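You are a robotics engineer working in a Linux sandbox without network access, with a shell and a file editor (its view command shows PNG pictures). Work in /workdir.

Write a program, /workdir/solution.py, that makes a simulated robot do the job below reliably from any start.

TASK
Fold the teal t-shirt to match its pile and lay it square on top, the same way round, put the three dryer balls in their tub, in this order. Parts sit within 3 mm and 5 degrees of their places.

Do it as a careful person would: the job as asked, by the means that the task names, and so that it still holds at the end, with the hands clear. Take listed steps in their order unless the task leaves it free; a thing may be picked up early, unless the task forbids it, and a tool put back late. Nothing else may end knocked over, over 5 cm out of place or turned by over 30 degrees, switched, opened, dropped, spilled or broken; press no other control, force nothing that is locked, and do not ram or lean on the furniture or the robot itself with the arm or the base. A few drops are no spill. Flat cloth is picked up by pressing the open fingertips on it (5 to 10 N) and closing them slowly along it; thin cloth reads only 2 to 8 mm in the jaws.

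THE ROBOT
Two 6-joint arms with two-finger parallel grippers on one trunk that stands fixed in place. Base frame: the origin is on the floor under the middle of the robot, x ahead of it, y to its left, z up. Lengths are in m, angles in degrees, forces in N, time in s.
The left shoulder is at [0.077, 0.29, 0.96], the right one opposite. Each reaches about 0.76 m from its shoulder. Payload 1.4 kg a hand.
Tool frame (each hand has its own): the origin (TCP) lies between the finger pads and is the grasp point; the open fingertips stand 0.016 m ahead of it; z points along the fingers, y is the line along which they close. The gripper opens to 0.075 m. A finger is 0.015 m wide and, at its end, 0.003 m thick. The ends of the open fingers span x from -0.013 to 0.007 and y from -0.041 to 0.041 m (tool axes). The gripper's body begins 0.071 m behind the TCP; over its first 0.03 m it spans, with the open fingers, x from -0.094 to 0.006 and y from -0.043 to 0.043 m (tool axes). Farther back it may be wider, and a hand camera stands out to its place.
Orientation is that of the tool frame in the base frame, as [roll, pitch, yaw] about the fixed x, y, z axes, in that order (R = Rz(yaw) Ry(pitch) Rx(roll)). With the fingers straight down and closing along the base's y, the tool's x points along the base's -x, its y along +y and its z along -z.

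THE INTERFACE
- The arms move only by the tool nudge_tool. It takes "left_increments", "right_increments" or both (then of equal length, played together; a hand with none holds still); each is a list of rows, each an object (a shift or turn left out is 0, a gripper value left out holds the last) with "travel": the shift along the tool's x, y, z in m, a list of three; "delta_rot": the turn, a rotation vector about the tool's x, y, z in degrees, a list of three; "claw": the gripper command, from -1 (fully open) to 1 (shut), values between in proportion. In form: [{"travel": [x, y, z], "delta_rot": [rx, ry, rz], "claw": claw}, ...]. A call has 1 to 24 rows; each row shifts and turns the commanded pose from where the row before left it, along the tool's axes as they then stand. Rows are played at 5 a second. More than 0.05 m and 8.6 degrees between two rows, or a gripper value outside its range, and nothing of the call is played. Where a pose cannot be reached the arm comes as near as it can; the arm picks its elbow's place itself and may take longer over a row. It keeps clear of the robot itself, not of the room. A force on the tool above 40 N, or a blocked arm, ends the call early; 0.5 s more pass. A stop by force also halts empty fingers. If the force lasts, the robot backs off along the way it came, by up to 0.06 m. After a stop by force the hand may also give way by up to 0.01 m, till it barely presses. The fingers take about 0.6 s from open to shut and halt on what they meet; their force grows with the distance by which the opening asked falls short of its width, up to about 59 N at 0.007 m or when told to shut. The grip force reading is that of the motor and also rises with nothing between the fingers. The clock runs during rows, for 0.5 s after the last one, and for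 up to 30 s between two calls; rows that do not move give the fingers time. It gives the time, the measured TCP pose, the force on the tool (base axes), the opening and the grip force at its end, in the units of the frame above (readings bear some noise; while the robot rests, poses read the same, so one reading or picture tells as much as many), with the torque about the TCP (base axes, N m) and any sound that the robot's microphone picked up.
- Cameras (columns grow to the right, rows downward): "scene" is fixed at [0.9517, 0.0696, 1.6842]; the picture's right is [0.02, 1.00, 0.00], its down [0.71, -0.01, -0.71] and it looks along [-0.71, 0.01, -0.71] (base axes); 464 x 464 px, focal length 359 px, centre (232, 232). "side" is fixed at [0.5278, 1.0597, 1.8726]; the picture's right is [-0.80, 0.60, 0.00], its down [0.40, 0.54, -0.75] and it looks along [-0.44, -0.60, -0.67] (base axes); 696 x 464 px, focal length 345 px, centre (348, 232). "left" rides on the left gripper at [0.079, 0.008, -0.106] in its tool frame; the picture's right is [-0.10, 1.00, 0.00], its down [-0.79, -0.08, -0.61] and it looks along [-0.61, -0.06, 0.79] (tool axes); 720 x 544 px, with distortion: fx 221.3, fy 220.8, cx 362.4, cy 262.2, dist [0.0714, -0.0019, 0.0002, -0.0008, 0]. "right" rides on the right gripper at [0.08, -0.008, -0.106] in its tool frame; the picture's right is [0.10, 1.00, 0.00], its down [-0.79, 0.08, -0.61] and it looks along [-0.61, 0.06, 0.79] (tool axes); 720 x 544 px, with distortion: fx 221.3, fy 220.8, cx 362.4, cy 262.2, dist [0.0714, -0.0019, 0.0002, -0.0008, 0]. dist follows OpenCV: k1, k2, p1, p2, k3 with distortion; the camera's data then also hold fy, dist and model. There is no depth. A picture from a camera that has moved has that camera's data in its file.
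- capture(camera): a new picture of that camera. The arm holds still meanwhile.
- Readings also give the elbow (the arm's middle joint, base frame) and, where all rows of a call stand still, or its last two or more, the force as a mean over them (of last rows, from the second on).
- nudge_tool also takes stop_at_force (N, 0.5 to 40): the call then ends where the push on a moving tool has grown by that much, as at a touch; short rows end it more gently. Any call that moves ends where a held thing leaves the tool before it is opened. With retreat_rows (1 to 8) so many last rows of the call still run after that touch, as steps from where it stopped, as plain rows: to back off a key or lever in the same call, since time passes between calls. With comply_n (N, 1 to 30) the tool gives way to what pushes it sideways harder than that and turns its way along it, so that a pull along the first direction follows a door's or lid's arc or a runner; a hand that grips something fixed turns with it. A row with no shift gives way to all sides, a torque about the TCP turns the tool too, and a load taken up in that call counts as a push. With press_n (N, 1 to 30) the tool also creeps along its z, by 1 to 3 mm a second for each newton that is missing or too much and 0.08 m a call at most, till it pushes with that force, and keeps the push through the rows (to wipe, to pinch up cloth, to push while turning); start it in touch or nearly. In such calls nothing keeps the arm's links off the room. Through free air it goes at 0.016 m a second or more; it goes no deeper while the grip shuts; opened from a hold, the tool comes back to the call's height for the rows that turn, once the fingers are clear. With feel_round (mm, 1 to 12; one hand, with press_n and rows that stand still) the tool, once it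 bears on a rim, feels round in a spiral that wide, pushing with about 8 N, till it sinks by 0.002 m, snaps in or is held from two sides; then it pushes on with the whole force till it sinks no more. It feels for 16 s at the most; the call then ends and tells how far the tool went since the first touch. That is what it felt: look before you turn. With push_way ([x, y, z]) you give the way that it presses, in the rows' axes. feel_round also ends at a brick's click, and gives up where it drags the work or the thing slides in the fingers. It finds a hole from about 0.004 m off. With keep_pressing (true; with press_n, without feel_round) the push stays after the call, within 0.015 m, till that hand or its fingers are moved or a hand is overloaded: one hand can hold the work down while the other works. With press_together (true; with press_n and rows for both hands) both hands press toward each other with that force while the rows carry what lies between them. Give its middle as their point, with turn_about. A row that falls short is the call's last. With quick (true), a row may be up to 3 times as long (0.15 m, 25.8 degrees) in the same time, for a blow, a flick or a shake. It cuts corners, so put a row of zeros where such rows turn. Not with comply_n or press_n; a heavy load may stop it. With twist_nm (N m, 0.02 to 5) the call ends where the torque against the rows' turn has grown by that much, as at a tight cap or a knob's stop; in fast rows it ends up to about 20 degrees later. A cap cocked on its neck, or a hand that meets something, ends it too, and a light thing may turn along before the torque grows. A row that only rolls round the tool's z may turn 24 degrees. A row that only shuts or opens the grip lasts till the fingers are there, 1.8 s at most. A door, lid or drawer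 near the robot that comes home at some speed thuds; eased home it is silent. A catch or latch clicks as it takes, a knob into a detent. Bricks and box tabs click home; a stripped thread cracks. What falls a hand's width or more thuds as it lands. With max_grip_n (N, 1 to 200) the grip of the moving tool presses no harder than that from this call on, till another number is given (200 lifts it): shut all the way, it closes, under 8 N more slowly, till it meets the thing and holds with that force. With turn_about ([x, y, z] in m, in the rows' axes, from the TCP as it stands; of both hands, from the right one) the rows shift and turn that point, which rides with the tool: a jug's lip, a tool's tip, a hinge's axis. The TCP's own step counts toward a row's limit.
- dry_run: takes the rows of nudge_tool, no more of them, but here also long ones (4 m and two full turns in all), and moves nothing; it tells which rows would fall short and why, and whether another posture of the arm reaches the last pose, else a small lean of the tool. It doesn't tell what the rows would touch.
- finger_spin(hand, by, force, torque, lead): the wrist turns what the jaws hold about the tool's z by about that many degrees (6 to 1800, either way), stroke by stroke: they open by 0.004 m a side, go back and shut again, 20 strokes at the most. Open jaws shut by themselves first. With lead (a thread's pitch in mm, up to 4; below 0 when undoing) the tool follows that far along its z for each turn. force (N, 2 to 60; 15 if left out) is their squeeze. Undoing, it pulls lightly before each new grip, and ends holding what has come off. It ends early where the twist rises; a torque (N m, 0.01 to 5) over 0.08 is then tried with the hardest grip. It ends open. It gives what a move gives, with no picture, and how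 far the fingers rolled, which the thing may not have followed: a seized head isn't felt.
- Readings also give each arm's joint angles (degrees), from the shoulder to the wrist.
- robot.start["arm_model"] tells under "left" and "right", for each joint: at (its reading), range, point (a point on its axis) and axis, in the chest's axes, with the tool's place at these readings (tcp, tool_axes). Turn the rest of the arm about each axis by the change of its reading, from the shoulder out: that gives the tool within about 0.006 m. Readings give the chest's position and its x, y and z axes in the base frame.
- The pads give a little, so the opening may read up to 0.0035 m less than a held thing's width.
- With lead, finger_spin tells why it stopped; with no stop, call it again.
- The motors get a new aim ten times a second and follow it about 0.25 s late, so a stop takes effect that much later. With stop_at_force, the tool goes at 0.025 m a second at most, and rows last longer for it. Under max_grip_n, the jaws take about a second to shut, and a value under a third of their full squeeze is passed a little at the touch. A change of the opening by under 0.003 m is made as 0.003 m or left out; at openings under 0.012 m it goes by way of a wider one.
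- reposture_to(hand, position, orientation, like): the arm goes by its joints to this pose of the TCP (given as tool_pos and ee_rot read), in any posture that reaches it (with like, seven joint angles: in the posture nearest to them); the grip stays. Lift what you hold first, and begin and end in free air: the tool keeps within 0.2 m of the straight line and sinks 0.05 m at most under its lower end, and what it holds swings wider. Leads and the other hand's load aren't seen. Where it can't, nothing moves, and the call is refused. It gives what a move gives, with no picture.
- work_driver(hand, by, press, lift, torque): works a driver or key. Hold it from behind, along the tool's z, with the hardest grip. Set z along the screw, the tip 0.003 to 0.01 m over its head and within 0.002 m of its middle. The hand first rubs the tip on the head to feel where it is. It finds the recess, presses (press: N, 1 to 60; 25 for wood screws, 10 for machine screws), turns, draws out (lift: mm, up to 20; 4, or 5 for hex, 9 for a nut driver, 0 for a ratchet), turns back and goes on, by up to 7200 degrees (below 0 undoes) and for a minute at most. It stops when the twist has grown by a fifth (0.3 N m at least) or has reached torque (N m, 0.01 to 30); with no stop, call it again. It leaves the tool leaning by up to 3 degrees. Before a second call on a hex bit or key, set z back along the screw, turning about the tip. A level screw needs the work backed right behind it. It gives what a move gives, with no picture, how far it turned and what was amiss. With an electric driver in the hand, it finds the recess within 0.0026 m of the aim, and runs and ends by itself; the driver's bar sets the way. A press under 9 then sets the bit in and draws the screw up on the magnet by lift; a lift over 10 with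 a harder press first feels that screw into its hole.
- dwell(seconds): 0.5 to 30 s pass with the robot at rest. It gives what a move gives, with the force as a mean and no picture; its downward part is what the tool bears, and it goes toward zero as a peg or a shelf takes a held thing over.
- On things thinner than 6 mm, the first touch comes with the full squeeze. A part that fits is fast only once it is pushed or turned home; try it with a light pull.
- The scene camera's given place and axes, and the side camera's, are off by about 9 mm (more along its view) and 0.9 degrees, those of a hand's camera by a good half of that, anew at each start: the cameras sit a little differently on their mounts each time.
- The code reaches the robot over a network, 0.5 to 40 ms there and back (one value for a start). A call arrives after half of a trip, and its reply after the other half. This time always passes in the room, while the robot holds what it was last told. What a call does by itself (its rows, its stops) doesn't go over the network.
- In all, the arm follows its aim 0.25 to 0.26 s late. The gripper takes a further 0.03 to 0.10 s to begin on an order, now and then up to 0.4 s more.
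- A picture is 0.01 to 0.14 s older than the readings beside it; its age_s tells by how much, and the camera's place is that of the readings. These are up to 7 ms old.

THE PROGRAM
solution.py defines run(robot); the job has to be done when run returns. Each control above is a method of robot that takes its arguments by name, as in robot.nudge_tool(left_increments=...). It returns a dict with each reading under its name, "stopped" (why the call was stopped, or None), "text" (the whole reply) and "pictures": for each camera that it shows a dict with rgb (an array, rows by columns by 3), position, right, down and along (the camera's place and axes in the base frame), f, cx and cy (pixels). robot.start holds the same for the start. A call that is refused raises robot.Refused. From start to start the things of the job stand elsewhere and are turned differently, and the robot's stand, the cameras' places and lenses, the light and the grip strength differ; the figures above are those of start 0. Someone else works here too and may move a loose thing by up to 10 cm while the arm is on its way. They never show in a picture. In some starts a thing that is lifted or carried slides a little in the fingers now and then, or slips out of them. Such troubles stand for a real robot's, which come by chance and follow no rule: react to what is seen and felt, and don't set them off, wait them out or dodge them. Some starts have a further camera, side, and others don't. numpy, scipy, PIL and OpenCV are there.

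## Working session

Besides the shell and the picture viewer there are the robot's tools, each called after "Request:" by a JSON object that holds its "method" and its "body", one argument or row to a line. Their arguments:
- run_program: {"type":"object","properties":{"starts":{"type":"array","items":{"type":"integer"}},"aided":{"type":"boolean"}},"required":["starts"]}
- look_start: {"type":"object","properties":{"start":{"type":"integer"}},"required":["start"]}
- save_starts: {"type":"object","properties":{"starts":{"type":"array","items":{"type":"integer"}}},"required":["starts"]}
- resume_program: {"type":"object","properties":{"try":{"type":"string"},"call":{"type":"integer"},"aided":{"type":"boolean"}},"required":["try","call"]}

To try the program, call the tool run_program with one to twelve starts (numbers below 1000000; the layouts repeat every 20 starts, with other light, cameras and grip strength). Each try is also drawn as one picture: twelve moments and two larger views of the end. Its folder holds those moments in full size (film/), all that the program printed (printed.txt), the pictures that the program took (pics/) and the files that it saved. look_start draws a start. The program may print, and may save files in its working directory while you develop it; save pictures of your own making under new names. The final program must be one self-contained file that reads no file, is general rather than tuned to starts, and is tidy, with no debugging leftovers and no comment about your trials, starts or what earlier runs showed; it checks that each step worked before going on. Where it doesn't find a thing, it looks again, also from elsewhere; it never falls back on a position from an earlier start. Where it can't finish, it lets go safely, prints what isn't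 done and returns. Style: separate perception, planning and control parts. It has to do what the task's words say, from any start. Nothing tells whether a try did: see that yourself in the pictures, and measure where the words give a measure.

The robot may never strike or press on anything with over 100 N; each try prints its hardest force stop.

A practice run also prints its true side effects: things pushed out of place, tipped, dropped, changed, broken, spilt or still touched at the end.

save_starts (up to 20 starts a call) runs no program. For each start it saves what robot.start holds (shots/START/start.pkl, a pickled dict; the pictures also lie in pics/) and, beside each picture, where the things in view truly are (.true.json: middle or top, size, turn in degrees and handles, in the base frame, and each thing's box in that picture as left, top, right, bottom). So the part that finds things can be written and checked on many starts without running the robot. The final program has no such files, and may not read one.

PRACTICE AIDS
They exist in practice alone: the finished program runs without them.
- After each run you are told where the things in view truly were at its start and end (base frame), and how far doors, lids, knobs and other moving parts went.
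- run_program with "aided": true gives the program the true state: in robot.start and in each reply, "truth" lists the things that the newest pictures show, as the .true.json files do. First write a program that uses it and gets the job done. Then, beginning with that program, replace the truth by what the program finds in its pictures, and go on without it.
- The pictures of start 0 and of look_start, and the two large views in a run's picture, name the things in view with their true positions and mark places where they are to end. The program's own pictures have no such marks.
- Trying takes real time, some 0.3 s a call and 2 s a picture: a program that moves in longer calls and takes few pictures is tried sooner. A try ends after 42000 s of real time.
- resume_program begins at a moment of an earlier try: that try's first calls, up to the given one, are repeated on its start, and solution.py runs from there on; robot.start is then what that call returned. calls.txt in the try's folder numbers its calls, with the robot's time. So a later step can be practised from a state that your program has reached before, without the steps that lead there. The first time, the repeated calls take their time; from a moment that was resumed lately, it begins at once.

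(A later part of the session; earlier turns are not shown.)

```bash
cd /workdir; cat src/32_plans.py; cat src/60_job.py
```

```text
# ======================================================================================
# Planning: where to take hold of the shirt, and where to carry it
# ======================================================================================

PINCH_OPENING, PINCH_LEAN = 0.044, 39.0
END_GRIP, END_LEAN = 0.078, 24.0  # from the middle line and from upright, for holding the folded shirt by its fold
HEM_BITE, FOLD_BITE = 0.018, 0.03
SLEEVE_GRIP = None
ARC = ((0.2, 0.47), (0.5, 0.85), (0.8, 0.51), (1.0, 0.0))
SIDE = {"left": -1, "right": 1}  # the sign of a hand's side, across a shirt whose collar is toward the robot


@dataclass
class Grip:
    """A pinch at the cloth's outline: one finger goes on the cloth, a bite inward from the edge."""
    edge: np.ndarray
    inward: np.ndarray
    bite: float = 0.026
    like: Rotation = None
    straight: bool = False  # whether the edge runs on to both sides, so that only its distance can be seen
    opening: float = PINCH_OPENING

    def middle(self, table, turn=None):
        """The place midway between the open fingers, both of which must come down on the table."""
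        jaws = self.inward if turn is None else unit(turn.apply([0, 1, 0])[:2])
        middle = self.edge + self.bite * self.inward - jaws * np.sign(jaws @ self.inward) * self.opening / 2
        margin = np.abs(jaws) * self.opening / 2 + 0.017
        return np.array([max(middle[0], table.near + margin[0]), min(middle[1], table.left - margin[1])])


def grip_near(cloth, place, **options):
    """A grip at the point of the outline nearest to a place."""
    rim, places = cloth.rim, cloth.places
    edge = rim[np.linalg.norm(rim - place, axis=1).argmin()]
    return Grip(edge, unit(places[np.linalg.norm(places - edge, axis=1) < 0.04].mean(0) - edge), **options)


def grip_at_tip(cloth, place, outward, radius=0.06, **options):
    """A grip at the point that sticks out farthest along outward, near a place."""
    rim = cloth.rim
    apart = np.linalg.norm(rim - place, axis=1)
    rim = rim[apart < max(radius, apart.min() + 0.02)]
    height = rim @ unit(outward)
    return grip_near(cloth, rim[height > height.max() - 0.004].mean(0), **options)


def grip_along(cloth, place, outward, **options):
    """A grip where the line from a place along outward last leaves the cloth."""
    offsets = cloth.rim - place
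    edge = cloth.rim[(offsets @ outward - 10 * (np.abs(offsets @ left_of(outward)) - 0.002).clip(0)).argmax()]
    return Grip(edge, -outward, **options)


def grips_at_tips(cloth, place, count):
    """Grips at points that stick out far from a place, well apart, the farthest first."""
    rim, grips = cloth.rim, []
    while len(rim) and len(grips) < count:
        tip = rim[np.linalg.norm(rim - place, axis=1).argmax()]
        grips.append(grip_at_tip(cloth, tip, tip - place, 0.02))
        rim = rim[np.linalg.norm(rim - tip, axis=1) > 0.05]
    return grips


def grip_at_corner(cloth, spread, corner):
    return grip_at_tip(cloth, spread.place(corner), spread.way_at(corner, (np.sign(corner[0]), -1)))


def hem_grips(cloth, body, side):
    """Grips at one side of the shirt just above its hem, each farther up than the last."""
    return [grip_along(cloth, body.place(up - body.length / 2, 0), side * left_of(body.way), bite=0.022)
            for up in np.arange(0.03, 0.13, 0.012)]


@dataclass
class Laying:
    """How the shirt is hung and laid from one kind of hold."""
    depth: float  # to which it hangs
    widest: float  # that the hands are drawn apart
    side: float  # where they go, left of the board
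    end: float  # where they end, beyond the table's near edge
    slide: float  # how far they move on while its low end comes down; with none, that end dips below the table's edge
    speed: float = 0.24
    back: float = 0.0  # how far the hands then come back, which doubles the shirt


BY_TIPS = Laying(0.36, 0.56, 0.34, 0.355, 0.09)
BY_SLEEVES = Laying(0.41, 0.39, 0.31, 0.455, 0.09)
BY_HEM = Laying(0.47, 0.335, 0.315, 0.44, 0.0)


def holds_for(cloth, spread):
    """Grips by hand from which a laid shirt will hang more open, each with its laying, the best first."""
    def at_shoulder(across):
        point = shoulder_line(across)
        return point, grip_near(cloth, spread.place(point), bite=0.022), 0.01

    def at_sleeve_tip(side):
        point = np.array(SLEEVE_TIP) * (side, 1)
        return point, grip_at_tip(cloth, spread.place(point), spread.way_at(point, (side, 0.2)), 0.04), 0.0

    corners = [(point, grip_at_corner(cloth, spread, point), 0.04) for point in HEM_CORNERS]
    pairs = [(corners, BY_HEM)]
    pairs += [((at_shoulder(-across), at_shoulder(across)),
               replace(BY_SLEEVES, depth=shoulder_line(across)[1] + 0.01, widest=2 * across + 0.01))
              for across in (0.19, 0.16, 0.22, 0.13)]
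    pairs += [((corner, at_sleeve_tip(-np.sign(corner[0][0]))), BY_TIPS) for corner in corners]
    for pair, laying in pairs if spread.overlap > 0.72 else []:
        grips = sorted((grip for _, grip, _ in pair), key=lambda grip: -grip.edge[1])
        if grips[0].edge[1] - grips[1].edge[1] > 0.1 and all(
                spread.clearance(point) > least and distance(grip.edge, spread.place(point)) < 0.07 for point, grip, least in pair):
            yield {hand: [grip] for hand, grip in zip(HANDS, grips)}, laying


def wearers_right(cloth):
    """The side, across an open body, that is on the wearer's right. The left hand must hold it to lay the shirt front down."""
    return 1 if cloth.shows_print else -1


def grips_to_start_over(cloth, spread):
    """Grips for the left hand at the wearer's right hem corner if the body lies open, else at the tip that the right hand held."""
    if not spread.lies_open():
        return [grip_at_tip(cloth, spread.lay.middle - (0, spread.lay.span / 2), (0.3, -1.0))]
    body, side = spread.outline(), wearers_right(cloth)
    corner = max(HEM_CORNERS, key=lambda corner: side * body.local(spread.place(corner))[1])
    return [grip_at_corner(cloth, spread, corner)] + hem_grips(cloth, body, side)


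def sleeve_grip(cloth, body, side):
    """A grip at the end of a sleeve, the jaws across the shirt."""
    outward = side * left_of(body.way)
    if SLEEVE_GRIP:
        return grip_along(cloth, body.place(SLEEVE_GRIP - body.length / 2, 0), outward)
    tip = body.place(SLEEVE_TIP[1] - body.length / 2, side * SLEEVE_TIP[0])
    return replace(grip_at_tip(cloth, tip, outward + 0.15 * body.way, 0.12), inward=-outward)


def hem_middle_grip(cloth, strip):
    """A grip at the middle of the narrow shirt's hem, the jaws across it so that they take both folded sides too."""
    edge = grip_along(cloth, strip.middle, -strip.way).edge
    return Grip(edge + HEM_BITE * strip.way, left_of(strip.way), PINCH_OPENING / 2)


def fold_grips(cloth, packet):
    """Grips, by hand, at the far end of the folded shirt, the hands back to back."""
    return {hand: [grip_along(cloth, packet.place(0, -SIDE[hand] * END_GRIP), packet.way, bite=FOLD_BITE, straight=True,
                              opening=FOLD_BITE + 0.016,
                              like=attitude(heading_of(packet.way) + 85 * SIDE[hand], END_LEAN))] for hand in HANDS}


def levelled(told, seen):
    """The attitude to tell a hand so that its jaws stand level, when it was told one attitude and is seen in another."""
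    jaws = seen.apply([0, 1, 0])
    return Rotation.from_rotvec(-np.clip(np.arcsin(jaws[2]), -0.11, 0.11) * unit(np.cross(jaws, [0, 0, 1]))) * told


def give_at(hand, place):
    """About how far an arm gives way upward for each newton that it presses with at this place."""
    return np.interp(distance(place[:2], SHOULDER[hand][:2]), (0.22, 0.3, 0.38, 0.45, 0.62), (0.0007, 0.0013, 0.0023, 0.003, 0.0045))


def fold_arc(start, end, base, drop):
    """Places that carry a pinched edge over to the far side of a fold without dragging what lies flat."""
    half = distance(start, end) / 2
    return [at(start + share * (end - start), base + max(half * height, drop)) for share, height in ARC]


def carry_pose(hand, tip, heading, lean, pitch, floor, obstacles):
    """A pose with the fingertips at tip and the fingers about down at this heading, as far as reach and room allow."""
    out = bearing(hand, tip)
    wish = Rotation.from_euler("y", -pitch, degrees=True) * attitude(out + np.clip(wrap(heading - out), -95, 95), lean)
    place = tip - fingertip_offset(wish.as_matrix())
    for _ in range(2):
        turn = lean_into_reach(hand, place[None], Rotation.concatenate([wish]))[0]
        place = tip - fingertip_offset(turn.as_matrix())
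    if room_for(place, turn.as_matrix(), floor, obstacles) > 0.012:
        return place, wish
    for turn in rank_attitudes(hand, tip, floor, obstacles, like=turn, tilt=90, above=0.03):
        return tip - fingertip_offset(turn.as_matrix()), turn
    raise Trouble(f"the {hand} hand has no room at {tip.round(2)}")


def pair_places(middle, span, way, height):
    """Places of both hands, span apart and square to a way, the left hand on its left."""
    return {hand: at(middle - SIDE[hand] * left_of(way) * span / 2, height) for hand in HANDS}


# ======================================================================================
# Planning: the balls
# ======================================================================================

def ball_spheres(balls):
    return [np.r_[ball, BALL_RADIUS] for ball in balls]


def rim_spheres(tub):
    corners = tub.corners(-0.01)
    return [np.r_[place, tub.height - 0.012, 0.012] for first, second in zip(corners, np.roll(corners, 1, axis=0))
            for place in np.linspace(first, second, 5, endpoint=False)]


def free_spots(tub, inside):
    """Places over the tub at which to let a ball go, those clear of the balls in it and near the robot first."""
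    spread = tub.width / 2 - BALL_RADIUS - 0.014
    spots = [tub.place(along, across) for along in (-spread, 0, spread) for across in (-spread, spread, 0)]
    return sorted(spots, key=lambda spot: -min([distance(spot, ball[:2]) for ball in inside] + [2.2 * BALL_RADIUS]))


# ======================================================================================
# The job: the shirt
# ======================================================================================

MOST_STARTS, MOST_LAYS = 5, 4
HELD_BACK, PEEK_LEAN = 0.06, -18.0  # how far short of its place a sleeve halts for a look at the fold, and the hand's lean there
FOLD_ROUNDING, FOLD_TOLERANCE = 0.0, 0.02
FOLD_LOOP = 0.014  # of the length, that the round fold across takes up
THICKNESS, TAPER, LIP, LAST_PITCH = 0.004, 0.09, 0.02, 40.0
HEM_END = 0.025  # from the middle line, to which the sides of the hem are carried
EXTRA_WIDTH, EXTRA_LENGTH = 0.006, 0.014  # of the folded shirt, over the outline of the pile's rounded top


class ShirtJob:
    """Folds the shirt and lays it on the pile. Each step looks first, and gives the step that is to follow."""

    def __init__(self, arms, scout, handler):
        self.arms, self.scout, self.handler = arms, scout, handler
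        self.first_grips, self.starts, self.lays = [], 1, 0
        self.lay = self.body = self.sighting = None

    def run(self):
        """Go through the steps, trying again or starting over after trouble; tells whether the shirt got done."""
        step, failures = self.open_up, 0
        while step is not None and self.starts <= MOST_STARTS:
            try:
                step, failures = step(), 0
            except Trouble as trouble:
                print(f"{step.__name__}: {trouble}")
                self.handler.put_down()
                failures += 1
                if failures > 2 or isinstance(trouble, OutOfReach):
                    step, failures = self.start_over("the step does not come off"), 0
        return step is None

    def start_over(self, reason, grips=()):
        print(f"starting over: {reason}")
        self.first_grips, self.starts, self.lays = list(grips), self.starts + 1, 0
        return self.open_up

    def open_up(self):
        """Get hold of two tips of the shirt that lie far apart, and lay it out doubled between them."""
        scout, handler, table = self.scout, self.handler, self.scout.table
        firsts, self.first_grips = self.first_grips, []
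        cloth = scout.find("left", scout.shirt_in)
        if cloth is None:
            return self.fetch
        middle = cloth.places.mean(0)
        grips = firsts + sorted(grips_at_tips(cloth, middle, 10), key=lambda grip: grip.edge[0] > middle[0] + 0.03)
        for pick in range(4):
            try:
                held = handler.pinch({"left": grips}, cloth)["left"]
            except OutOfReach:
                return self.fetch
            by_corner = pick > 0 or any(distance(held, first.edge) < 0.04 for first in firsts)
            handler.trail_out()
            scout.go("right", (table.near + 0.07, table.right + 0.03, table.height + 0.31), 16)
            cloth = scout.shirt_in([scout.eyes.look("right")])
            if cloth is None:
                raise Trouble("the shirt is not in sight")
            grips = grips_at_tips(cloth, self.arms.tip("left")[:2], 3)
            long_enough = distance(grips[0].edge, self.arms.tip("left")[:2]) > NECK[1] - 0.01 * pick
            if by_corner and long_enough and handler.choose_grip("right", grips[:1]):
                break
            handler.let_go()
        else:
            raise Trouble("no two tips of the shirt could be had")
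        handler.pinch({"right": grips[:1]}, cloth)
        self.lay = handler.lay_out(BY_TIPS)
        return self.spread_out

    def fetch(self):
        """Bring the shirt back to the free part of the table from where only the right hand reaches it."""
        scout, handler = self.scout, self.handler
        cloths = scout.find("right", lambda views: find_cloths(views, scout.pile.height, within=scout.table.cells(WORK_AREA)))
        if cloths is None:
            raise Trouble("the shirt is not in sight")
        cloth = max(cloths, key=lambda cloth: (scout.pile.outside(cloth.places) > 0.01).sum())
        grips = grips_at_tips(cloth, scout.pile.middle, 8)
        handler.pinch({"right": [replace(grip, bite=0.04) for grip in grips]}, cloth)
        handler.carry([[{"right": self.arms.tip("right") + (0, 0, 0.2)}]], 0.24, handler.headings())
        handler.put_down()
        return self.start_over("the shirt was out of the left hand's reach")

    def spread_out(self):
        """Take the laid shirt where it will hang more open, and lay it again: in the end by its hem, front down."""
        cloth = self.scout.look_at_shirt()
        spread = find_spread(cloth, self.lay)
        if spread.lies_open() and wearers_right(cloth) * left_of(spread.outline().way)[1] < 0:
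            return self.start_over("the shirt would come to lie front up", grips_to_start_over(cloth, spread))
        for grips, laying in holds_for(cloth, spread) if self.lays < MOST_LAYS else []:
            with suppress(OutOfReach):
                self.handler.pinch(grips, cloth)
                self.lay, self.lays = self.handler.lay_out(laying), self.lays + 1
                return self.measure if laying == BY_HEM else self.spread_out
        return self.start_over("the shirt does not come open", grips_to_start_over(cloth, spread))

    def measure(self):
        """See that the shirt lies flat and front down, and where its middle line runs."""
        cloth = self.scout.look_at_shirt(THICKNESS)
        flat = find_halved(cloth) if BY_HEM.back else find_flat(cloth)
        if BY_HEM.back:
            self.lay = replace(flat.lay, span=0.34)
        if flat.overlap < 0.82:
            return self.spread_out
        self.body, self.sighting = find_body(cloth, flat), cloth
        return self.fold_sleeves

    def follow_body(self):
        """Look at the partly folded shirt, and move its body along if it has shifted."""
        cloth = self.scout.look_at_shirt(THICKNESS)
        shift = find_drift(self.sighting, cloth)[0]
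        self.body, self.sighting = replace(self.body, middle=self.body.middle + shift), cloth
        core = cloth.grid.paint(Box(self.body.place(0.12, 0), self.body.way, 0.14, 0.13, 0.0).corners())
        if cloth.mask[core].mean() < 0.95:
            raise Trouble("the shirt no longer lies flat")
        return cloth

    @property
    def width(self):
        return self.scout.pile.width + EXTRA_WIDTH

    def fold_sleeves(self):
        """Fold both shoulders in to the width of the pile."""
        for side in (1, -1):
            cloth = self.follow_body()
            if side_edge(cloth, self.body, side, 0.25, 0.48).max(initial=0) > self.width / 2 + 2 * FOLD_TOLERANCE:
                other = shoulder_edge(cloth, self.body, -side) or self.width / 2
                self.fold_sleeve(cloth, side, self.width - other if abs(other - self.width / 2) < 0.025 else self.width / 2)
        return self.stack if BY_HEM.back else self.fold_hem

    def fold_sleeve(self, cloth, side, line):
        """Carry a sleeve over the back, until the fold is seen to lie this far from the middle line."""
        scout, handler, arms, body = self.scout, self.handler, self.arms, self.body
        grip, inward = sleeve_grip(cloth, body, side), unit(-side * left_of(body.way) - TAPER * body.way)
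        held = handler.pinch({"left": [grip]}, cloth)["left"]
        start, heading = arms.tip("left")[:2], {"left": heading_of(-body.way)}
        halt = start + (2 * (side * body.local(held)[1] - line) - 0.015 - HELD_BACK) * inward
        arc = fold_arc(start, halt, scout.table.height, 0.04 + THICKNESS)
        handler.carry([[{"left": place} for place in arc]], 0.16, heading, PEEK_LEAN)
        close = scout.close_up(scout.eyes.look("left"), cloth, halt, 0.26)
        edge = close and find_fold(cloth, close, body, side)
        rest = HELD_BACK if edge is None else np.clip(2 * (edge - line) - FOLD_ROUNDING, -0.02, 0.16)
        handler.carry([[{"left": at(halt + share * rest * inward, scout.table.height + height)}
                        for share, height in ((0.8, 0.036 + THICKNESS), (1.0, 0.02 + THICKNESS))]], 0.12, heading)
        handler.let_go()

    def fold_hem(self):
        """Fold both sides of the hem in, nearly to the middle line."""
        handler = self.handler
        for side in (1, -1, 1, -1):
            cloth, body = self.follow_body(), self.body
            if side_edge(cloth, body, side, 0.0, 0.12).max(initial=0) > self.width / 2 + FOLD_TOLERANCE:
                held = handler.pinch({"left": hem_grips(cloth, body, side)}, cloth)["left"]
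                start = self.arms.tip("left")[:2]
                end = start - (body.local(held)[1] - side * HEM_END) * left_of(body.way)
                handler.carry([[{"left": place} for place in fold_arc(start, end, self.scout.table.height, 0.02)]],
                              0.16, handler.headings())
                handler.let_go()
        return self.fold_across

    def fold_across(self):
        """Carry the hem over onto the shoulders."""
        scout, handler, floor = self.scout, self.handler, self.scout.table.height
        cloth = self.follow_body()
        strip = find_strip(cloth, self.body)
        if abs(strip.width - self.width) > 0.05 or cloth.match(strip) < 0.75:
            return self.start_over("the sides did not fold straight")
        held = handler.pinch({"left": [hem_middle_grip(cloth, strip)]}, cloth)["left"]
        start = self.arms.tip("left")[:2]
        stroke = 2 * (strip.length / 2 - scout.pile.length - EXTRA_LENGTH - strip.local(held)[0]) - FOLD_LOOP
        handler.carry(([{"left": place} for place in fold_arc(start, start + (stroke - cut) * strip.way, floor, 0.03)]
                       for cut in (0, 0.01, 0.02)), 0.16, {"left": heading_of(-strip.way)}, -10.0)
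        handler.let_go()
        return self.stack

    def stack(self):
        """Hang the folded shirt from its fold, carry it over the balls, and lay it on the pile, which turns its collar up."""
        scout, handler, arms = self.scout, self.handler, self.arms
        pile = scout.look_at_pile()
        cloth = scout.look_at_shirt(0.012)
        packet = box_around(cloth.places, AHEAD, cloth.height)
        if max(abs(packet.length - pile.length), abs(packet.width - pile.width)) > 0.06 or cloth.match(packet) < 0.78:
            return self.start_over("the folded shirt does not match the pile")
        held = {hand: packet.local(place) for hand, place in handler.pinch(fold_grips(cloth, packet), cloth).items()}
        starts = {hand: arms.tip(hand)[:2] - 0.003 * SIDE[hand] * left_of(packet.way) for hand in HANDS}
        depth, fold = length_of(cloth, packet) - 0.006, np.mean([along for along, _ in held.values()])
        ends = {hand: pile.place(fold - along - (depth - LIP) / 2, across - 0.003 * SIDE[hand]) for hand, (along, across) in held.items()}
        handler.carry([[{hand: at(starts[hand] - back * depth * packet.way, height) for hand in HANDS} for back, height in
                        ((0.45, scout.table.height + 0.8 * depth), (0.3, pile.height + depth + 0.07))]],
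                      0.2, handler.headings(), END_LEAN)
        headings = {hand: heading + heading_of(pile.way) - heading_of(packet.way) for hand, heading in handler.headings().items()}

        def station(ahead, height):
            return {hand: at(ends[hand] + ahead * pile.way, pile.height + height) for hand in HANDS}

        handler.carry(([station(0.06, depth + 0.08), station(far, depth + 0.03), station(far - 0.02, depth - 0.025),
                        station(0.35 * far, 0.5 * depth), station(0.015, 0.05), station(0, 0.022)]
                       for far in np.arange(depth + 0.03, depth - 0.08, -0.01)), (0.24, 0.15, 0.12, 0.12, 0.12, 0.12), headings, END_LEAN,
                      LAST_PITCH * np.array([0, 0, 0, 0.6, 1, 1]))
        handler.let_go()
        return self.check_stack

    def check_stack(self):
        scout, pile = self.scout, self.scout.pile
        cloths = scout.find("right", lambda views: find_cloths(views, pile.height + 0.01))
        tops = [cloth for cloth in cloths or [] if pile.outside(cloth.places.mean(0)) < 0]
        if not tops or pile.outside(tops[0].rim).max() > 0.06:
            return self.start_over("the shirt does not lie square on the pile")
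        return None


# ======================================================================================
# The job: the balls
# ======================================================================================

BALL_COUNT, BALL_SQUEEZE = 3, 15.0
RELEASE_HEIGHT = 0.018  # of a ball's middle over the tub's rim, so that the fingers open above the rim


class BallJob:
    """Puts the balls in their tub."""

    def __init__(self, arms, scout):
        self.arms, self.scout = arms, scout

    def run(self):
        """Move ball after ball, looking in between; gives the number of balls that are not seen in the tub."""
        missing = BALL_COUNT
        for _ in range(10):
            try:
                loose, inside = self.look()
                missing = max(BALL_COUNT - len(inside), len(loose))
                if not loose:
                    break
                self.move_ball(loose, inside)
            except Trouble as trouble:
                print(f"balls: {trouble}")
                self.set_down()
        return missing

    def look(self):
        """The balls outside the tub, the nearest first, and those in it."""
        scout, table = self.scout, self.scout.table
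        scout.make_way("right")
        scout.go("right", at((scout.tub.middle if scout.tub else table.board) - (0.18, 0.02), table.height + 0.26), 20)
        close = [scout.eyes.look("right")]
        scout.tub = find_tub(close, table) or scout.find("right", lambda views: find_tub(views, table))
        if scout.tub is None:
            raise Trouble("the tub is not in sight")
        inside = [ball for ball in find_balls(close, table.height + BALL_HEIGHT) if scout.tub.outside(ball) < 0]
        loose = []

        def all_found(views):
            loose[:] = [ball for ball in find_balls(views, table.height + BALL_HEIGHT) if scout.tub.outside(ball) > 0.005
                        and ball[0] > table.near]
            return len(loose) + len(inside) >= BALL_COUNT

        if not scout.find("right", all_found) and not loose:
            scout.find("left", all_found)
        return sorted(loose, key=lambda ball: ball[0]), inside

    def reach(self, hand, place, obstacles, **options):
        """An attitude in which a hand can come down on a place; None if there is none."""
        floor = self.scout.table.height + BALL_HEIGHT - BALL_RADIUS
        for turn in rank_attitudes(hand, place - (0, 0, 0.012), floor, obstacles, **options):
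            if self.arms.can_go({hand: [(place + (0, 0, height), turn) for height in (0.12, 0.0)]}):
                return turn
        return None

    def move_ball(self, loose, inside):
        arms, scout, ball = self.arms, self.scout, loose[0]
        obstacles = ball_spheres(loose[1:] + inside) + rim_spheres(scout.tub)
        hand = "right" if ball[1] < 0.08 else "left"
        scout.make_way(hand)
        nearest = min((sphere[:2] for sphere in obstacles), key=lambda place: distance(place, ball[:2]))
        turn = self.reach(hand, ball, obstacles, jaws=heading_of(nearest - ball[:2]) + 90 if distance(nearest, ball[:2]) < 0.07 else None)
        if turn is None:
            raise Trouble("a ball is out of reach")
        arms.move({hand: [(ball + (0, 0, 0.14), turn), ball + (0, 0, HOVER)]}, (0.5, 0.24), FULL_OPENING)
        seen = find_balls([scout.eyes.look(hand)], ball[2], Grid(ball[:2] - 0.07, ball[:2] + 0.07))
        near = [other for other in seen if distance(other, ball) < 0.025]
        if not near:
            raise Trouble("a ball is no longer where it was seen")
        ball = near[0] - arms.lag(hand)
        arms.move({hand: [ball + (0, 0, 0.045), ball]}, 0.1)
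        arms.grip([hand], 0.0, max_grip_n=BALL_SQUEEZE)
        self.check_hold(hand)
        arms.move({hand: [ball + (0, 0, 0.1)]}, 0.2)
        for spot in free_spots(scout.tub, inside):
            spot = at(spot, scout.tub.height + RELEASE_HEIGHT)
            turn = self.reach(hand, spot, obstacles, like=arms.wish[hand], tilt=40)
            if turn is not None:
                break
        else:
            raise Trouble("the tub is out of reach")
        arms.move({hand: [(spot + (0, 0, 0.05), turn)]}, 0.2, rest=1)
        self.check_hold(hand)
        arms.move({hand: [spot - arms.lag(hand)]}, 0.08)
        arms.grip([hand], 2 * BALL_RADIUS + 0.012)
        arms.rise([hand], 0.1)

    def holds(self, hand):
        return 1.4 * BALL_RADIUS < self.arms.opening(hand) < 2.3 * BALL_RADIUS

    def check_hold(self, hand):
        if not self.holds(hand):
            raise Trouble("the ball is not between the fingers")

    def set_down(self):
        """Put a ball that is still in a hand down on the bare table."""
        arms, table = self.arms, self.scout.table
        for hand in filter(self.holds, HANDS):
            spot = np.array([table.near + 0.12, table.board[1] + 0.08, table.height + BALL_RADIUS + 0.003])
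            with suppress(Trouble):
                arms.rise([hand], 0.08)
                arms.move({hand: [(spot + (0, 0, 0.12), attitude(bearing(hand, spot), 6)), spot]}, (0.2, 0.1))
                arms.grip([hand], FULL_OPENING)


def run(robot):
    arms = Arms(robot)
    scout = Scout(robot, arms)
    handler = Handler(arms, scout)
    undone = ["the shirt is not folded and on its pile", "the balls are not in their tub"]
    try:
        scout.survey()
        if ShirtJob(arms, scout, handler).run():
            missing = BallJob(arms, scout).run()
            undone = [f"{missing} of the balls are not seen in the tub"] if missing else []
    except Trouble as trouble:
        print(trouble)
    handler.let_go()
    with suppress(Trouble):
        scout.make_way("right")
        scout.make_way("left")
    print("Not done: " + "; ".join(undone) if undone else "Done: the shirt lies on its pile and the balls are in their tub.")
```

```bash
cd /workdir; cat src/50_handling.py; cat exp/c2.py
```

```text
# ======================================================================================
# Control: looking about
# ======================================================================================

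# Poses (place, lean) from which a hand's camera shows its side of the table: the usual two, then two more.
LOOKOUTS = {"left": [((0.42, 0.22, 1.07), 22), ((0.25, 0.22, 1.05), 13), ((0.3, 0.02, 1.08), 20), ((0.3, 0.45, 1.08), 20)],
            "right": [((0.42, -0.25, 1.07), 22), ((0.26, -0.36, 1.07), 19), ((0.3, -0.5, 1.08), 20), ((0.3, -0.15, 1.08), 20)]}
PARKING = {"left": ((0.3, 0.48, 1.05), 15), "right": LOOKOUTS["right"][1]}
FINGER_LENGTH = 0.016


class Scout:
    """Looks about, and keeps what is known of the table and of the things that stand on it."""

    def __init__(self, robot, arms):
        self.arms, self.eyes = arms, Eyes(robot, arms)
        self.start_views = {hand: View(robot.start["pictures"][hand], arms.place(hand), arms.turn(hand), arms.opening(hand))
                            for hand in HANDS}
        self.table = self.pile = self.tub = None
        self.balls = []

    def go(self, hand, place, lean):
        """Take an empty hand up and to a pose high over the table."""
        arms = self.arms
        if self.table and arms.tip(hand)[2] < self.table.height + 0.1:
            arms.rise([hand], 0.11)
        if distance(arms.aim[hand][0], place) > 0.005:
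            arms.swing_to(hand, place, attitude(0, lean), FULL_OPENING)

    def make_way(self, hand):
        """Park the other hand; this one first, if it is the farther over on the wrong side."""
        other = OTHER[hand]
        if self.arms.place(hand)[1] * SIDE[hand] > max(self.arms.place(other)[1] * SIDE[other], 0.1):
            self.go(hand, *PARKING[hand])
        self.go(other, *PARKING[other])

    def find(self, hand, finder):
        """What finder makes of a hand's views from its usual lookouts or, failing that, from more of them; else None."""
        self.make_way(hand)
        views, found = [], None
        for lookout in LOOKOUTS[hand]:
            self.go(hand, *lookout)
            views.append(self.eyes.look(hand))
            found = finder(views) if len(views) > 1 else None
            if found:
                break
        return found or None

    def calibrate(self):
        views = {hand: [self.start_views[hand]] for hand in HANDS}
        for index in (0, 1):
            self.arms.move({hand: [(LOOKOUTS[hand][index][0], attitude(0, LOOKOUTS[hand][index][1]))] for hand in HANDS},
                           0.7, FULL_OPENING)
            for hand in HANDS:
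                views[hand].append(self.eyes.shoot(hand))
        for hand in HANDS:
            self.eyes.calibrate(hand, views[hand])
        return views["left"][1:], views["right"][1:]

    def survey(self):
        """Put the cameras right, and find the table, the pile, the balls and the tub."""
        left, right = self.calibrate()
        height = find_table_height(left + right)
        table = find_table(left + right, height) or self.find("right", lambda views: find_table(left + views, height))
        pile = find_pile(right, height + 0.03) or self.find("right", lambda views: find_pile(views, height + 0.03))
        if table is None or pile is None:
            raise Trouble("the table with the balls, or the pile, is not in sight")
        rgb, seen = from_above(left, WORK_AREA, height)
        bare = places_of(WORK_AREA, morph(WORK_AREA, is_wood(rgb) & seen, cv2.MORPH_ERODE, 0.07))
        spot = bare[np.linalg.norm(bare - (table.near + 0.18, table.left - 0.15), axis=1).argmin()]
        heights = self.feel_heights({"left": at(spot, height), "right": at(pile.middle, pile.height)})
        self.table = find_table(left + right + list(self.start_views.values()), heights["left"]) or table
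        self.pile = find_pile(right, heights["right"]) or pile
        self.balls, self.tub = find_balls(right, self.table.height + BALL_HEIGHT), find_tub(right, self.table)

    def feel_heights(self, places):
        """Lower the fingers onto surfaces that are about at these places; gives the surfaces' heights."""
        arms, heights = self.arms, {}
        arms.move({hand: [(place + (0, 0, 0.12), attitude(bearing(hand, place), 8)), place + (0, 0, 0.04)]
                   for hand, place in places.items()}, (0.5, 0.15), opening=0.02, rest=1)
        sag = {hand: arms.lag(hand)[2] for hand in places}
        for _ in range(12):
            arms.move({hand: [arms.aim[hand][0] - (0, 0, 0.007)] for hand in places if hand not in heights}, 0.035)
            heights.update({hand: arms.place(hand)[2] - FINGER_LENGTH for hand in places
                            if hand not in heights and arms.lag(hand)[2] - sag[hand] > 0.007})
            if len(heights) == len(places):
                break
        arms.rise(places, 0.12)
        if len(heights) < len(places):
            raise Trouble("there is no surface where one was seen")
        return heights

    def shirt_in(self, views, thickness=0.004):
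        """The largest teal thing on the table to the left of the pile; None if there is none."""
        beside_pile = WORK_AREA.points(0)[..., 1] > self.pile.corners(0.03)[:, 1].max()
        cloths = find_cloths(views, self.table.height + thickness, within=self.table.cells(WORK_AREA) & beside_pile)
        return cloths[0] if cloths else None

    def look_at_shirt(self, thickness=0.004):
        cloth = self.find("left", lambda views: self.shirt_in(views, thickness))
        if cloth is None:
            raise Trouble("the shirt is not in sight")
        return cloth

    def look_at_pile(self):
        pile = self.find("right", lambda views: find_pile(views, self.pile.height))
        if pile is None:
            raise Trouble("the pile is not in sight")
        self.pile = pile
        return pile

    def close_up(self, view, cloth, place, reach):
        """The part of a sighting of the shirt that lies around a place, as a closer view shows it; None if it does not."""
        grid = Grid(place - reach, place + reach)
        within = cloth.grid.value(cloth.seen, grid.points(0))
        return next(iter(find_cloths([view], cloth.height, grid, 0.0005, within)), None)

    def shift_at(self, view, cloth, grip):
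        """How far from its place in a sighting a grip shows in a closer view."""
        close = self.close_up(view, cloth, grip.edge, 0.12)
        if close is not None:
            around = np.linalg.norm(close.grid.points(0)[..., :2] - grip.edge, axis=-1) < 0.065
            shift, misfit = find_shift(cloth, close, around, 0.024)
            if misfit < 0.22:
                return grip.inward * (shift @ grip.inward) if grip.straight else shift
        raise Trouble("the shirt is no longer where it was seen")

    def floor_at(self, place):
        return self.pile.height if self.pile.outside(place) < 0.03 else self.table.height

    def obstacles(self):
        return ball_spheres(self.balls) + (rim_spheres(self.tub) if self.tub else [])


# ======================================================================================
# Control: handling cloth
# ======================================================================================

HOVER, PRESS_FORCE = 0.07, 8.0
LEAST_HOLD = 0.0008


class Handler:
    """The ways in which the hands take, carry and lay cloth."""

    def __init__(self, arms, scout):
        self.arms, self.scout = arms, scout
        self.holding, self.pressing = set(), False

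    def holds(self, hand):
        return self.arms.opening(hand) > LEAST_HOLD

    def headings(self):
        return {hand: self.arms.heading(hand) for hand in self.holding}

    def span(self):
        return distance(self.arms.tip("left")[:2], self.arms.tip("right")[:2])

    def over(self, grip, turn, height):
        """The TCP's place when the fingertips stand this high over a grip."""
        middle = grip.middle(self.scout.table, turn)
        return at(middle, self.scout.floor_at(middle) + height) - fingertip_offset(turn.as_matrix())

    def choose_grip(self, hand, grips, others=()):
        """The first of these grips that a hand can get at from where it is, and its attitude there; else None."""
        obstacles = self.scout.obstacles() + list(others)
        if OTHER[hand] in self.holding:
            obstacles += hand_body(*self.arms.aim[OTHER[hand]])
        for grip in grips:
            middle = grip.middle(self.scout.table)
            floor = self.scout.floor_at(middle)
            for turn in rank_attitudes(hand, at(middle, floor), floor, obstacles, heading_of(grip.inward), grip.like,
                                       most_lean=PINCH_LEAN):
                if self.arms.can_go({hand: [(self.over(grip, turn, height), turn) for height in (0.15, HOVER, -0.03)]}):
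                    return grip, turn
        return None

    def approach(self, choices):
        """Bring each hand over the first of its grips that it can get at; gives these grips and the attitudes."""
        chosen, bodies = {}, []
        for hand, grips in choices.items():
            if OTHER[hand] not in self.holding | set(chosen):
                self.scout.make_way(hand)
            chosen[hand] = self.choose_grip(hand, grips, bodies)
            if chosen[hand] is None:
                raise OutOfReach(f"the {hand} hand cannot get at the shirt")
            grip, turn = chosen[hand]
            self.arms.move({hand: [(self.over(grip, turn, height), turn) for height in (0.15, HOVER)]}, (0.6, 0.3), grip.opening)
            bodies = hand_body(self.over(grip, turn, 0), turn)
        return chosen

    def press(self, poses):
        """Bring the open fingertips down to poses on a surface, and press them on it."""
        arms = self.arms
        resting = {hand: arms.push(hand) for hand in poses}
        depths = {hand: max(PRESS_FORCE * give_at(hand, place) - 0.004, 0.003) for hand, (place, _) in poses.items()}
        arms.move({hand: [(place + (0, 0, 0.018), turn), place - (0, 0, 0.003), place - (0, 0, depths[hand])]
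                   for hand, (place, turn) in poses.items()}, (0.14, 0.036, 0.075))
        for _ in range(2):
            missing = {hand: PRESS_FORCE - arms.push(hand) + resting[hand] for hand in poses}
            paths = {hand: [arms.aim[hand][0] - (0, 0, min(missing[hand] * give_at(hand, place), 0.014))]
                     for hand, (place, _) in poses.items() if missing[hand] > 2}
            if paths:
                arms.move(paths, 0.075)

    def pinch(self, choices, cloth):
        """Take the cloth with each hand at one of its grips; gives the places of this sighting that the hands then hold."""
        arms, chosen = self.arms, self.approach(choices)
        held, empty = {}, list(chosen)
        for deeper in (0.0, 0.008, 0.016):
            shifts, poses = {}, {}
            for hand in empty:
                view, (grip, turn) = self.scout.eyes.look(hand), chosen[hand]
                shifts[hand], turn = self.scout.shift_at(view, cloth, grip), levelled(turn, view.turn)
                chosen[hand] = grip, turn
                poses[hand] = self.over(replace(grip, edge=grip.edge + shifts[hand], bite=grip.bite + deeper), turn, 0), turn
            self.press(poses)
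            self.holding, self.pressing = self.holding | set(empty), True
            arms.grip(empty, 0.0)
            held.update({hand: arms.tip(hand)[:2] - shifts[hand] for hand in empty})
            empty = [hand for hand in empty if not self.holds(hand)]
            if not empty:
                return held
            self.holding -= set(empty)
            arms.rise(empty, 0.06)
            arms.move({hand: [self.over(*chosen[hand], HOVER)] for hand in empty}, 0.2, chosen[empty[0]][0].opening)
        raise Trouble(f"the {empty[0]} hand gets no cloth between its fingers")

    def carry(self, routes, speeds, headings, lean=0.0, pitches=0.0):
        """Take the holding hands along the first route that they can go: stations, each a place for every hand's fingertips."""
        scout, arms = self.scout, self.arms
        for stations in routes:
            try:
                paths = {hand: [carry_pose(hand, station[hand], headings[hand], lean, pitch, scout.floor_at(station[hand]),
                                           scout.obstacles())
                                for station, pitch in zip(stations, np.broadcast_to(pitches, len(stations)))]
                         for hand in stations[0]}
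            except Trouble:
                continue
            paces = list(np.broadcast_to(speeds, len(stations)))
            if self.pressing:
                paths = {hand: [at(arms.aim[hand][0], arms.place(hand)[2] + 0.005)] + path for hand, path in paths.items()}
                paces.insert(0, 0.2)
            if arms.can_go(paths):
                self.pressing = False
                arms.move(paths, paces)
                if not all(self.holds(hand) for hand in self.holding):
                    raise Trouble("the shirt has slipped out of a hand")
                return stations
        raise Trouble("the hands cannot carry the shirt that way")

    def let_go(self):
        hands, self.holding, self.pressing = sorted(self.holding), set(), False
        if hands:
            with suppress(Trouble):
                self.arms.grip(hands, 0.03)
                if min(self.arms.turn(hand).apply([0, 0, -1])[2] for hand in hands) < np.cos(np.radians(20)):
                    self.arms.move({hand: [self.arms.aim[hand][0] + self.arms.turn(hand).apply([0, 0, -0.04])] for hand in hands}, 0.2)
            self.arms.rise(hands, 0.13)

    def put_down(self):
        """Lower whatever the hands still hold onto the free part of the table, and let go."""
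        arms, table = self.arms, self.scout.table
        with suppress(Trouble):
            for hand in [hand for hand in self.holding if not self.holds(hand)]:
                self.holding.remove(hand)
                self.scout.go(hand, *PARKING[hand])
            tips = {hand: arms.tip(hand) for hand in self.holding}
            middle = np.mean(list(tips.values()) or [at(table.board, 0)], axis=0)
            if middle[2] > table.height + 0.12:
                spot = np.array([table.near + 0.17, table.right + (0.28 if "left" in tips else 0.19)])
                highs = table.height + np.array([0.55, 0.45, 0.35]) if middle[1] < table.right + 0.12 else [middle[2]]
                self.carry(([{hand: place + tip - middle for hand, tip in tips.items()}
                             for place in (at(middle, high), at(spot, high), at(spot, table.height + 0.09))] for high in highs),
                           0.3, self.headings())
        self.let_go()

    def trail_out(self):
        """Hang the shirt from the left hand and draw it out along the table, which leaves its lowest tip at the far end."""
        table, start = self.scout.table, self.arms.tip("left")
        first, last = np.array([table.near + 0.12, table.right + 0.02]), np.array([table.near + 0.19, table.left - 0.06])
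        path = [at((start[:2] + first) / 2, table.height + 0.45), at(first, table.height + 0.6),
                at(last - (0, 0.04), table.height + 0.06), at(last, table.height + 0.02)]
        self.carry([[{"left": place} for place in path]], (0.45, 0.45, 0.3, 0.15), self.headings())

    def hang(self, laying):
        """Lift the shirt clear with both hands and draw it taut; gives the hands' span and their headings."""
        table, arms, span = self.scout.table, self.arms, self.span()
        swing = 90 - heading_of(arms.tip("left") - arms.tip("right"))
        headings = {hand: heading + swing for hand, heading in self.headings().items()}
        middle, height = np.array([table.near + 0.14, table.right + max(laying.side, 0.31)]), table.height + laying.depth + 0.06
        self.carry([[{hand: arms.tip(hand) + (0, 0, 0.09) for hand in HANDS}]], 0.2, self.headings())
        self.carry([[pair_places(middle, span, AHEAD, height)]], 0.4, headings)
        while span < laying.widest:
            span += 0.02
            self.carry([[pair_places(middle, span, AHEAD, height)]], 0.1, headings)
            if span - self.span() > 0.014:
                return self.span(), headings
        return span, headings

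    def lay_out(self, laying):
        """Hang the shirt from both hands, then lay it on the table by drawing it away from the robot."""
        (span, headings), table, depth = self.hang(laying), self.scout.table, laying.depth

        def station(ahead, height):
            return pair_places(np.array([table.near + ahead, table.right + laying.side]), span, AHEAD, table.height + height)

        starts = (-0.035, -0.025, -0.015, 0.0, 0.03)
        first = self.carry(([station(start, depth + 0.04)] for start in starts), 0.15, headings)[0]
        start = first["left"][0] - table.near
        last = self.carry(([station(start + laying.slide, depth - 0.04), station(end - 0.04, 0.07), station(end, 0.035 if laying.back else 0.02)]
                           for end in laying.end - np.array([0, 0.015, 0.03])), (0.2, laying.speed, 0.12), headings)[-1]
        if laying.back:
            tips = {hand: self.arms.tip(hand)[:2] for hand in HANDS}
            arcs = {hand: fold_arc(at(tips[hand], 0)[:2] * (1, 0) + (0, last[hand][1]), np.array([tips[hand][0] - laying.back, last[hand][1]]),
                                   table.height, 0.028) for hand in HANDS}
            self.carry([[dict(zip(HANDS, places)) for places in zip(*arcs.values())]], (0.24, 0.24, 0.24, 0.15), headings, 0.0, (0, 0, 15, 30))
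        self.let_go()
        return Lay((last["left"] + last["right"])[:2] / 2, span, -AHEAD)
_run=run
VARIANTS=globals().get('VARIANTS',lambda n:{})
def rnd(x):
    if isinstance(x,dict): return {k:rnd(v) for k,v in x.items()}
    if isinstance(x,Box): return 'Box(%s hd %.1f L %.3f W %.3f)'%(rnd(x.middle),heading_of(x.way),x.length,x.width)
    if isinstance(x,Spread): return 'Spread(ov %.3f dbl %d o %s hd %.0f shr %.2f)'%(x.overlap,x.doubled,rnd(x.origin),x.heading,x.shrink)
    if isinstance(x,(list,tuple)): return [rnd(v) for v in x]
    if isinstance(x,(np.ndarray,float,np.floating)): return np.round(np.asarray(x,float),3).tolist()
    return x
def run(robot):
    global print; import builtins; print=builtins.print
    bot=Logged(robot,globals().get('MINUTES',100)); G=globals(); saved=[]; say=print
    def patch(owner,name,new):
        d=owner if isinstance(owner,dict) else None; old=d[name] if d is not None else getattr(owner,name); saved.append((owner,name,old))
        d.__setitem__(name,new) if d is not None else setattr(owner,name,new); return old
    def shirt():
        t=bot.thing('teal t-shirt') if bot.truth else None
        return t and ((np.array(t[0]['own_corners']+[t[0]['neck']])*1000).round().astype(int).tolist(),t[0].get('top_z'))
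    def spy(owner,name,before=None,after=None):
        def new(*a,**k):
            if before: before(*a)
            r=old(*a,**k)
            if after: after(r,*a)
            return r
        new.__name__=name; old=patch(owner,name,new)
    def shots(*a):
        for c in ('scene','side'):
            if c in bot.start['pictures']: bot.capture(camera=c)
    V=VARIANTS(bot.number); bot.note('variant',V)
    for k,v in V.items(): patch(G,k,v)
    print=lambda *a:bot.note('PRINT',*a); jobs=[]
    for n in ('open_up','fetch','spread_out','measure','fold_sleeves','fold_hem','fold_across','stack','check_stack'):
        spy(ShirtJob,n,lambda s,n=n:(jobs.append(s),bot.note('==',n,'min %.0f'%((time.time()-bot.t0)/60),shirt())))
    spy(Scout,'survey',None,lambda r,s:bot.note(rnd(list(vars(s.table).values())),rnd(s.pile),s.pile.height,rnd(s.tub),bot.truth and bot.thing('folded teal t-shirt')[-1:]))
    spy(Scout,'shift_at',None,lambda r,s,v,c,g:bot.note('  closer',rnd(g.edge),(r*1000).round().tolist(),'slant %.1f lean %.0f'%(np.degrees(np.arcsin(v.turn.apply([0,1,0])[2])),np.degrees(np.arccos(min(1,-v.turn.apply([0,0,1])[2]))))))
    spy(Handler,'press',None,lambda r,s,p:bot.note('  pressed',[(h,round(s.arms.push(h),1),rnd(s.arms.lag(h)),rnd(s.arms.tip(h)[2])) for h in p]))
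    spy(Handler,'pinch',None,lambda r,s,*a:bot.note('  held',rnd(r),[(s.arms.opening(h),round(np.degrees(np.arccos(min(1,-s.arms.turn(h).apply([0,0,1])[2])))),round(s.arms.heading(h))) for h in r],shirt()))
    spy(Handler,'carry',None,lambda r,s,*a:(len(a)>3 and a[3]==END_LEAN and shots()) or bot.note('  carried',[rnd(list(q.values())) for q in r[:2]+r[2:][-1:]],'at',[rnd(s.arms.tip(h)) for h in r[0]],[s.arms.opening(h) for h in r[0]],shirt()))
    spy(Handler,'hang',None,lambda r,s,l:(shots(),bot.note('  hung',rnd(list(vars(l).values())),rnd(r),shirt())))
    spy(Handler,'let_go',lambda s:s.holding and shots(),lambda r,s:bot.note('  let go',shirt()))
    spy(ShirtJob,'follow_body',None,lambda r,s:bot.note('  body',rnd(s.body),'shoulders',rnd([shoulder_edge(r,s.body,k) for k in (1,-1)])))
    spy(G,'find_spread',None,lambda r,c,*a:bot.note('  spread',rnd(r),'print %.1f'%(c.printed.sum()*0.04)))
    spy(G,'find_fold',None,lambda r,*a:bot.note('  fold edge',rnd(r)))
    spy(G,'find_strip',None,lambda r,c,b:bot.note('  strip',rnd(r),'match %.2f'%c.match(r)))
    spy(G,'fold_grips',lambda c,b,*a:bot.note('  box',rnd(b),'match %.2f length %.3f'%(c.match(b),length_of(c,b))))
    spy(G,'find_body',None,lambda r,c,f:bot.note('  first body',rnd(r),'length %.3f'%length_of(c,r)))
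    spy(Scout,'look_at_pile',None,lambda r,s:(shots(),bot.note('  pile',rnd(r))))
    spy(BallJob,'run',lambda s:(shots(),bot.note('== balls',bot.truth and bot.thing('teal t-shirt'))),lambda r,s:bot.note('missing',r))
    spy(BallJob,'look',None,lambda r,s:bot.note('  balls',rnd(r),rnd(s.scout.tub),bot.truth and [t['centre'] for t in bot.thing('dryer ball')]))
    try:
        try: _run(bot)
        except Late:
            bot.note('LATE'); say('late')
    except BaseException: bot.note(traceback.format_exc()); say('failed')
    finally:
        print=say
        for owner,name,old in saved[::-1]: owner.__setitem__(name,old) if isinstance(owner,dict) else setattr(owner,name,old)
    print('min %.0f'%((time.time()-bot.t0)/60))
```

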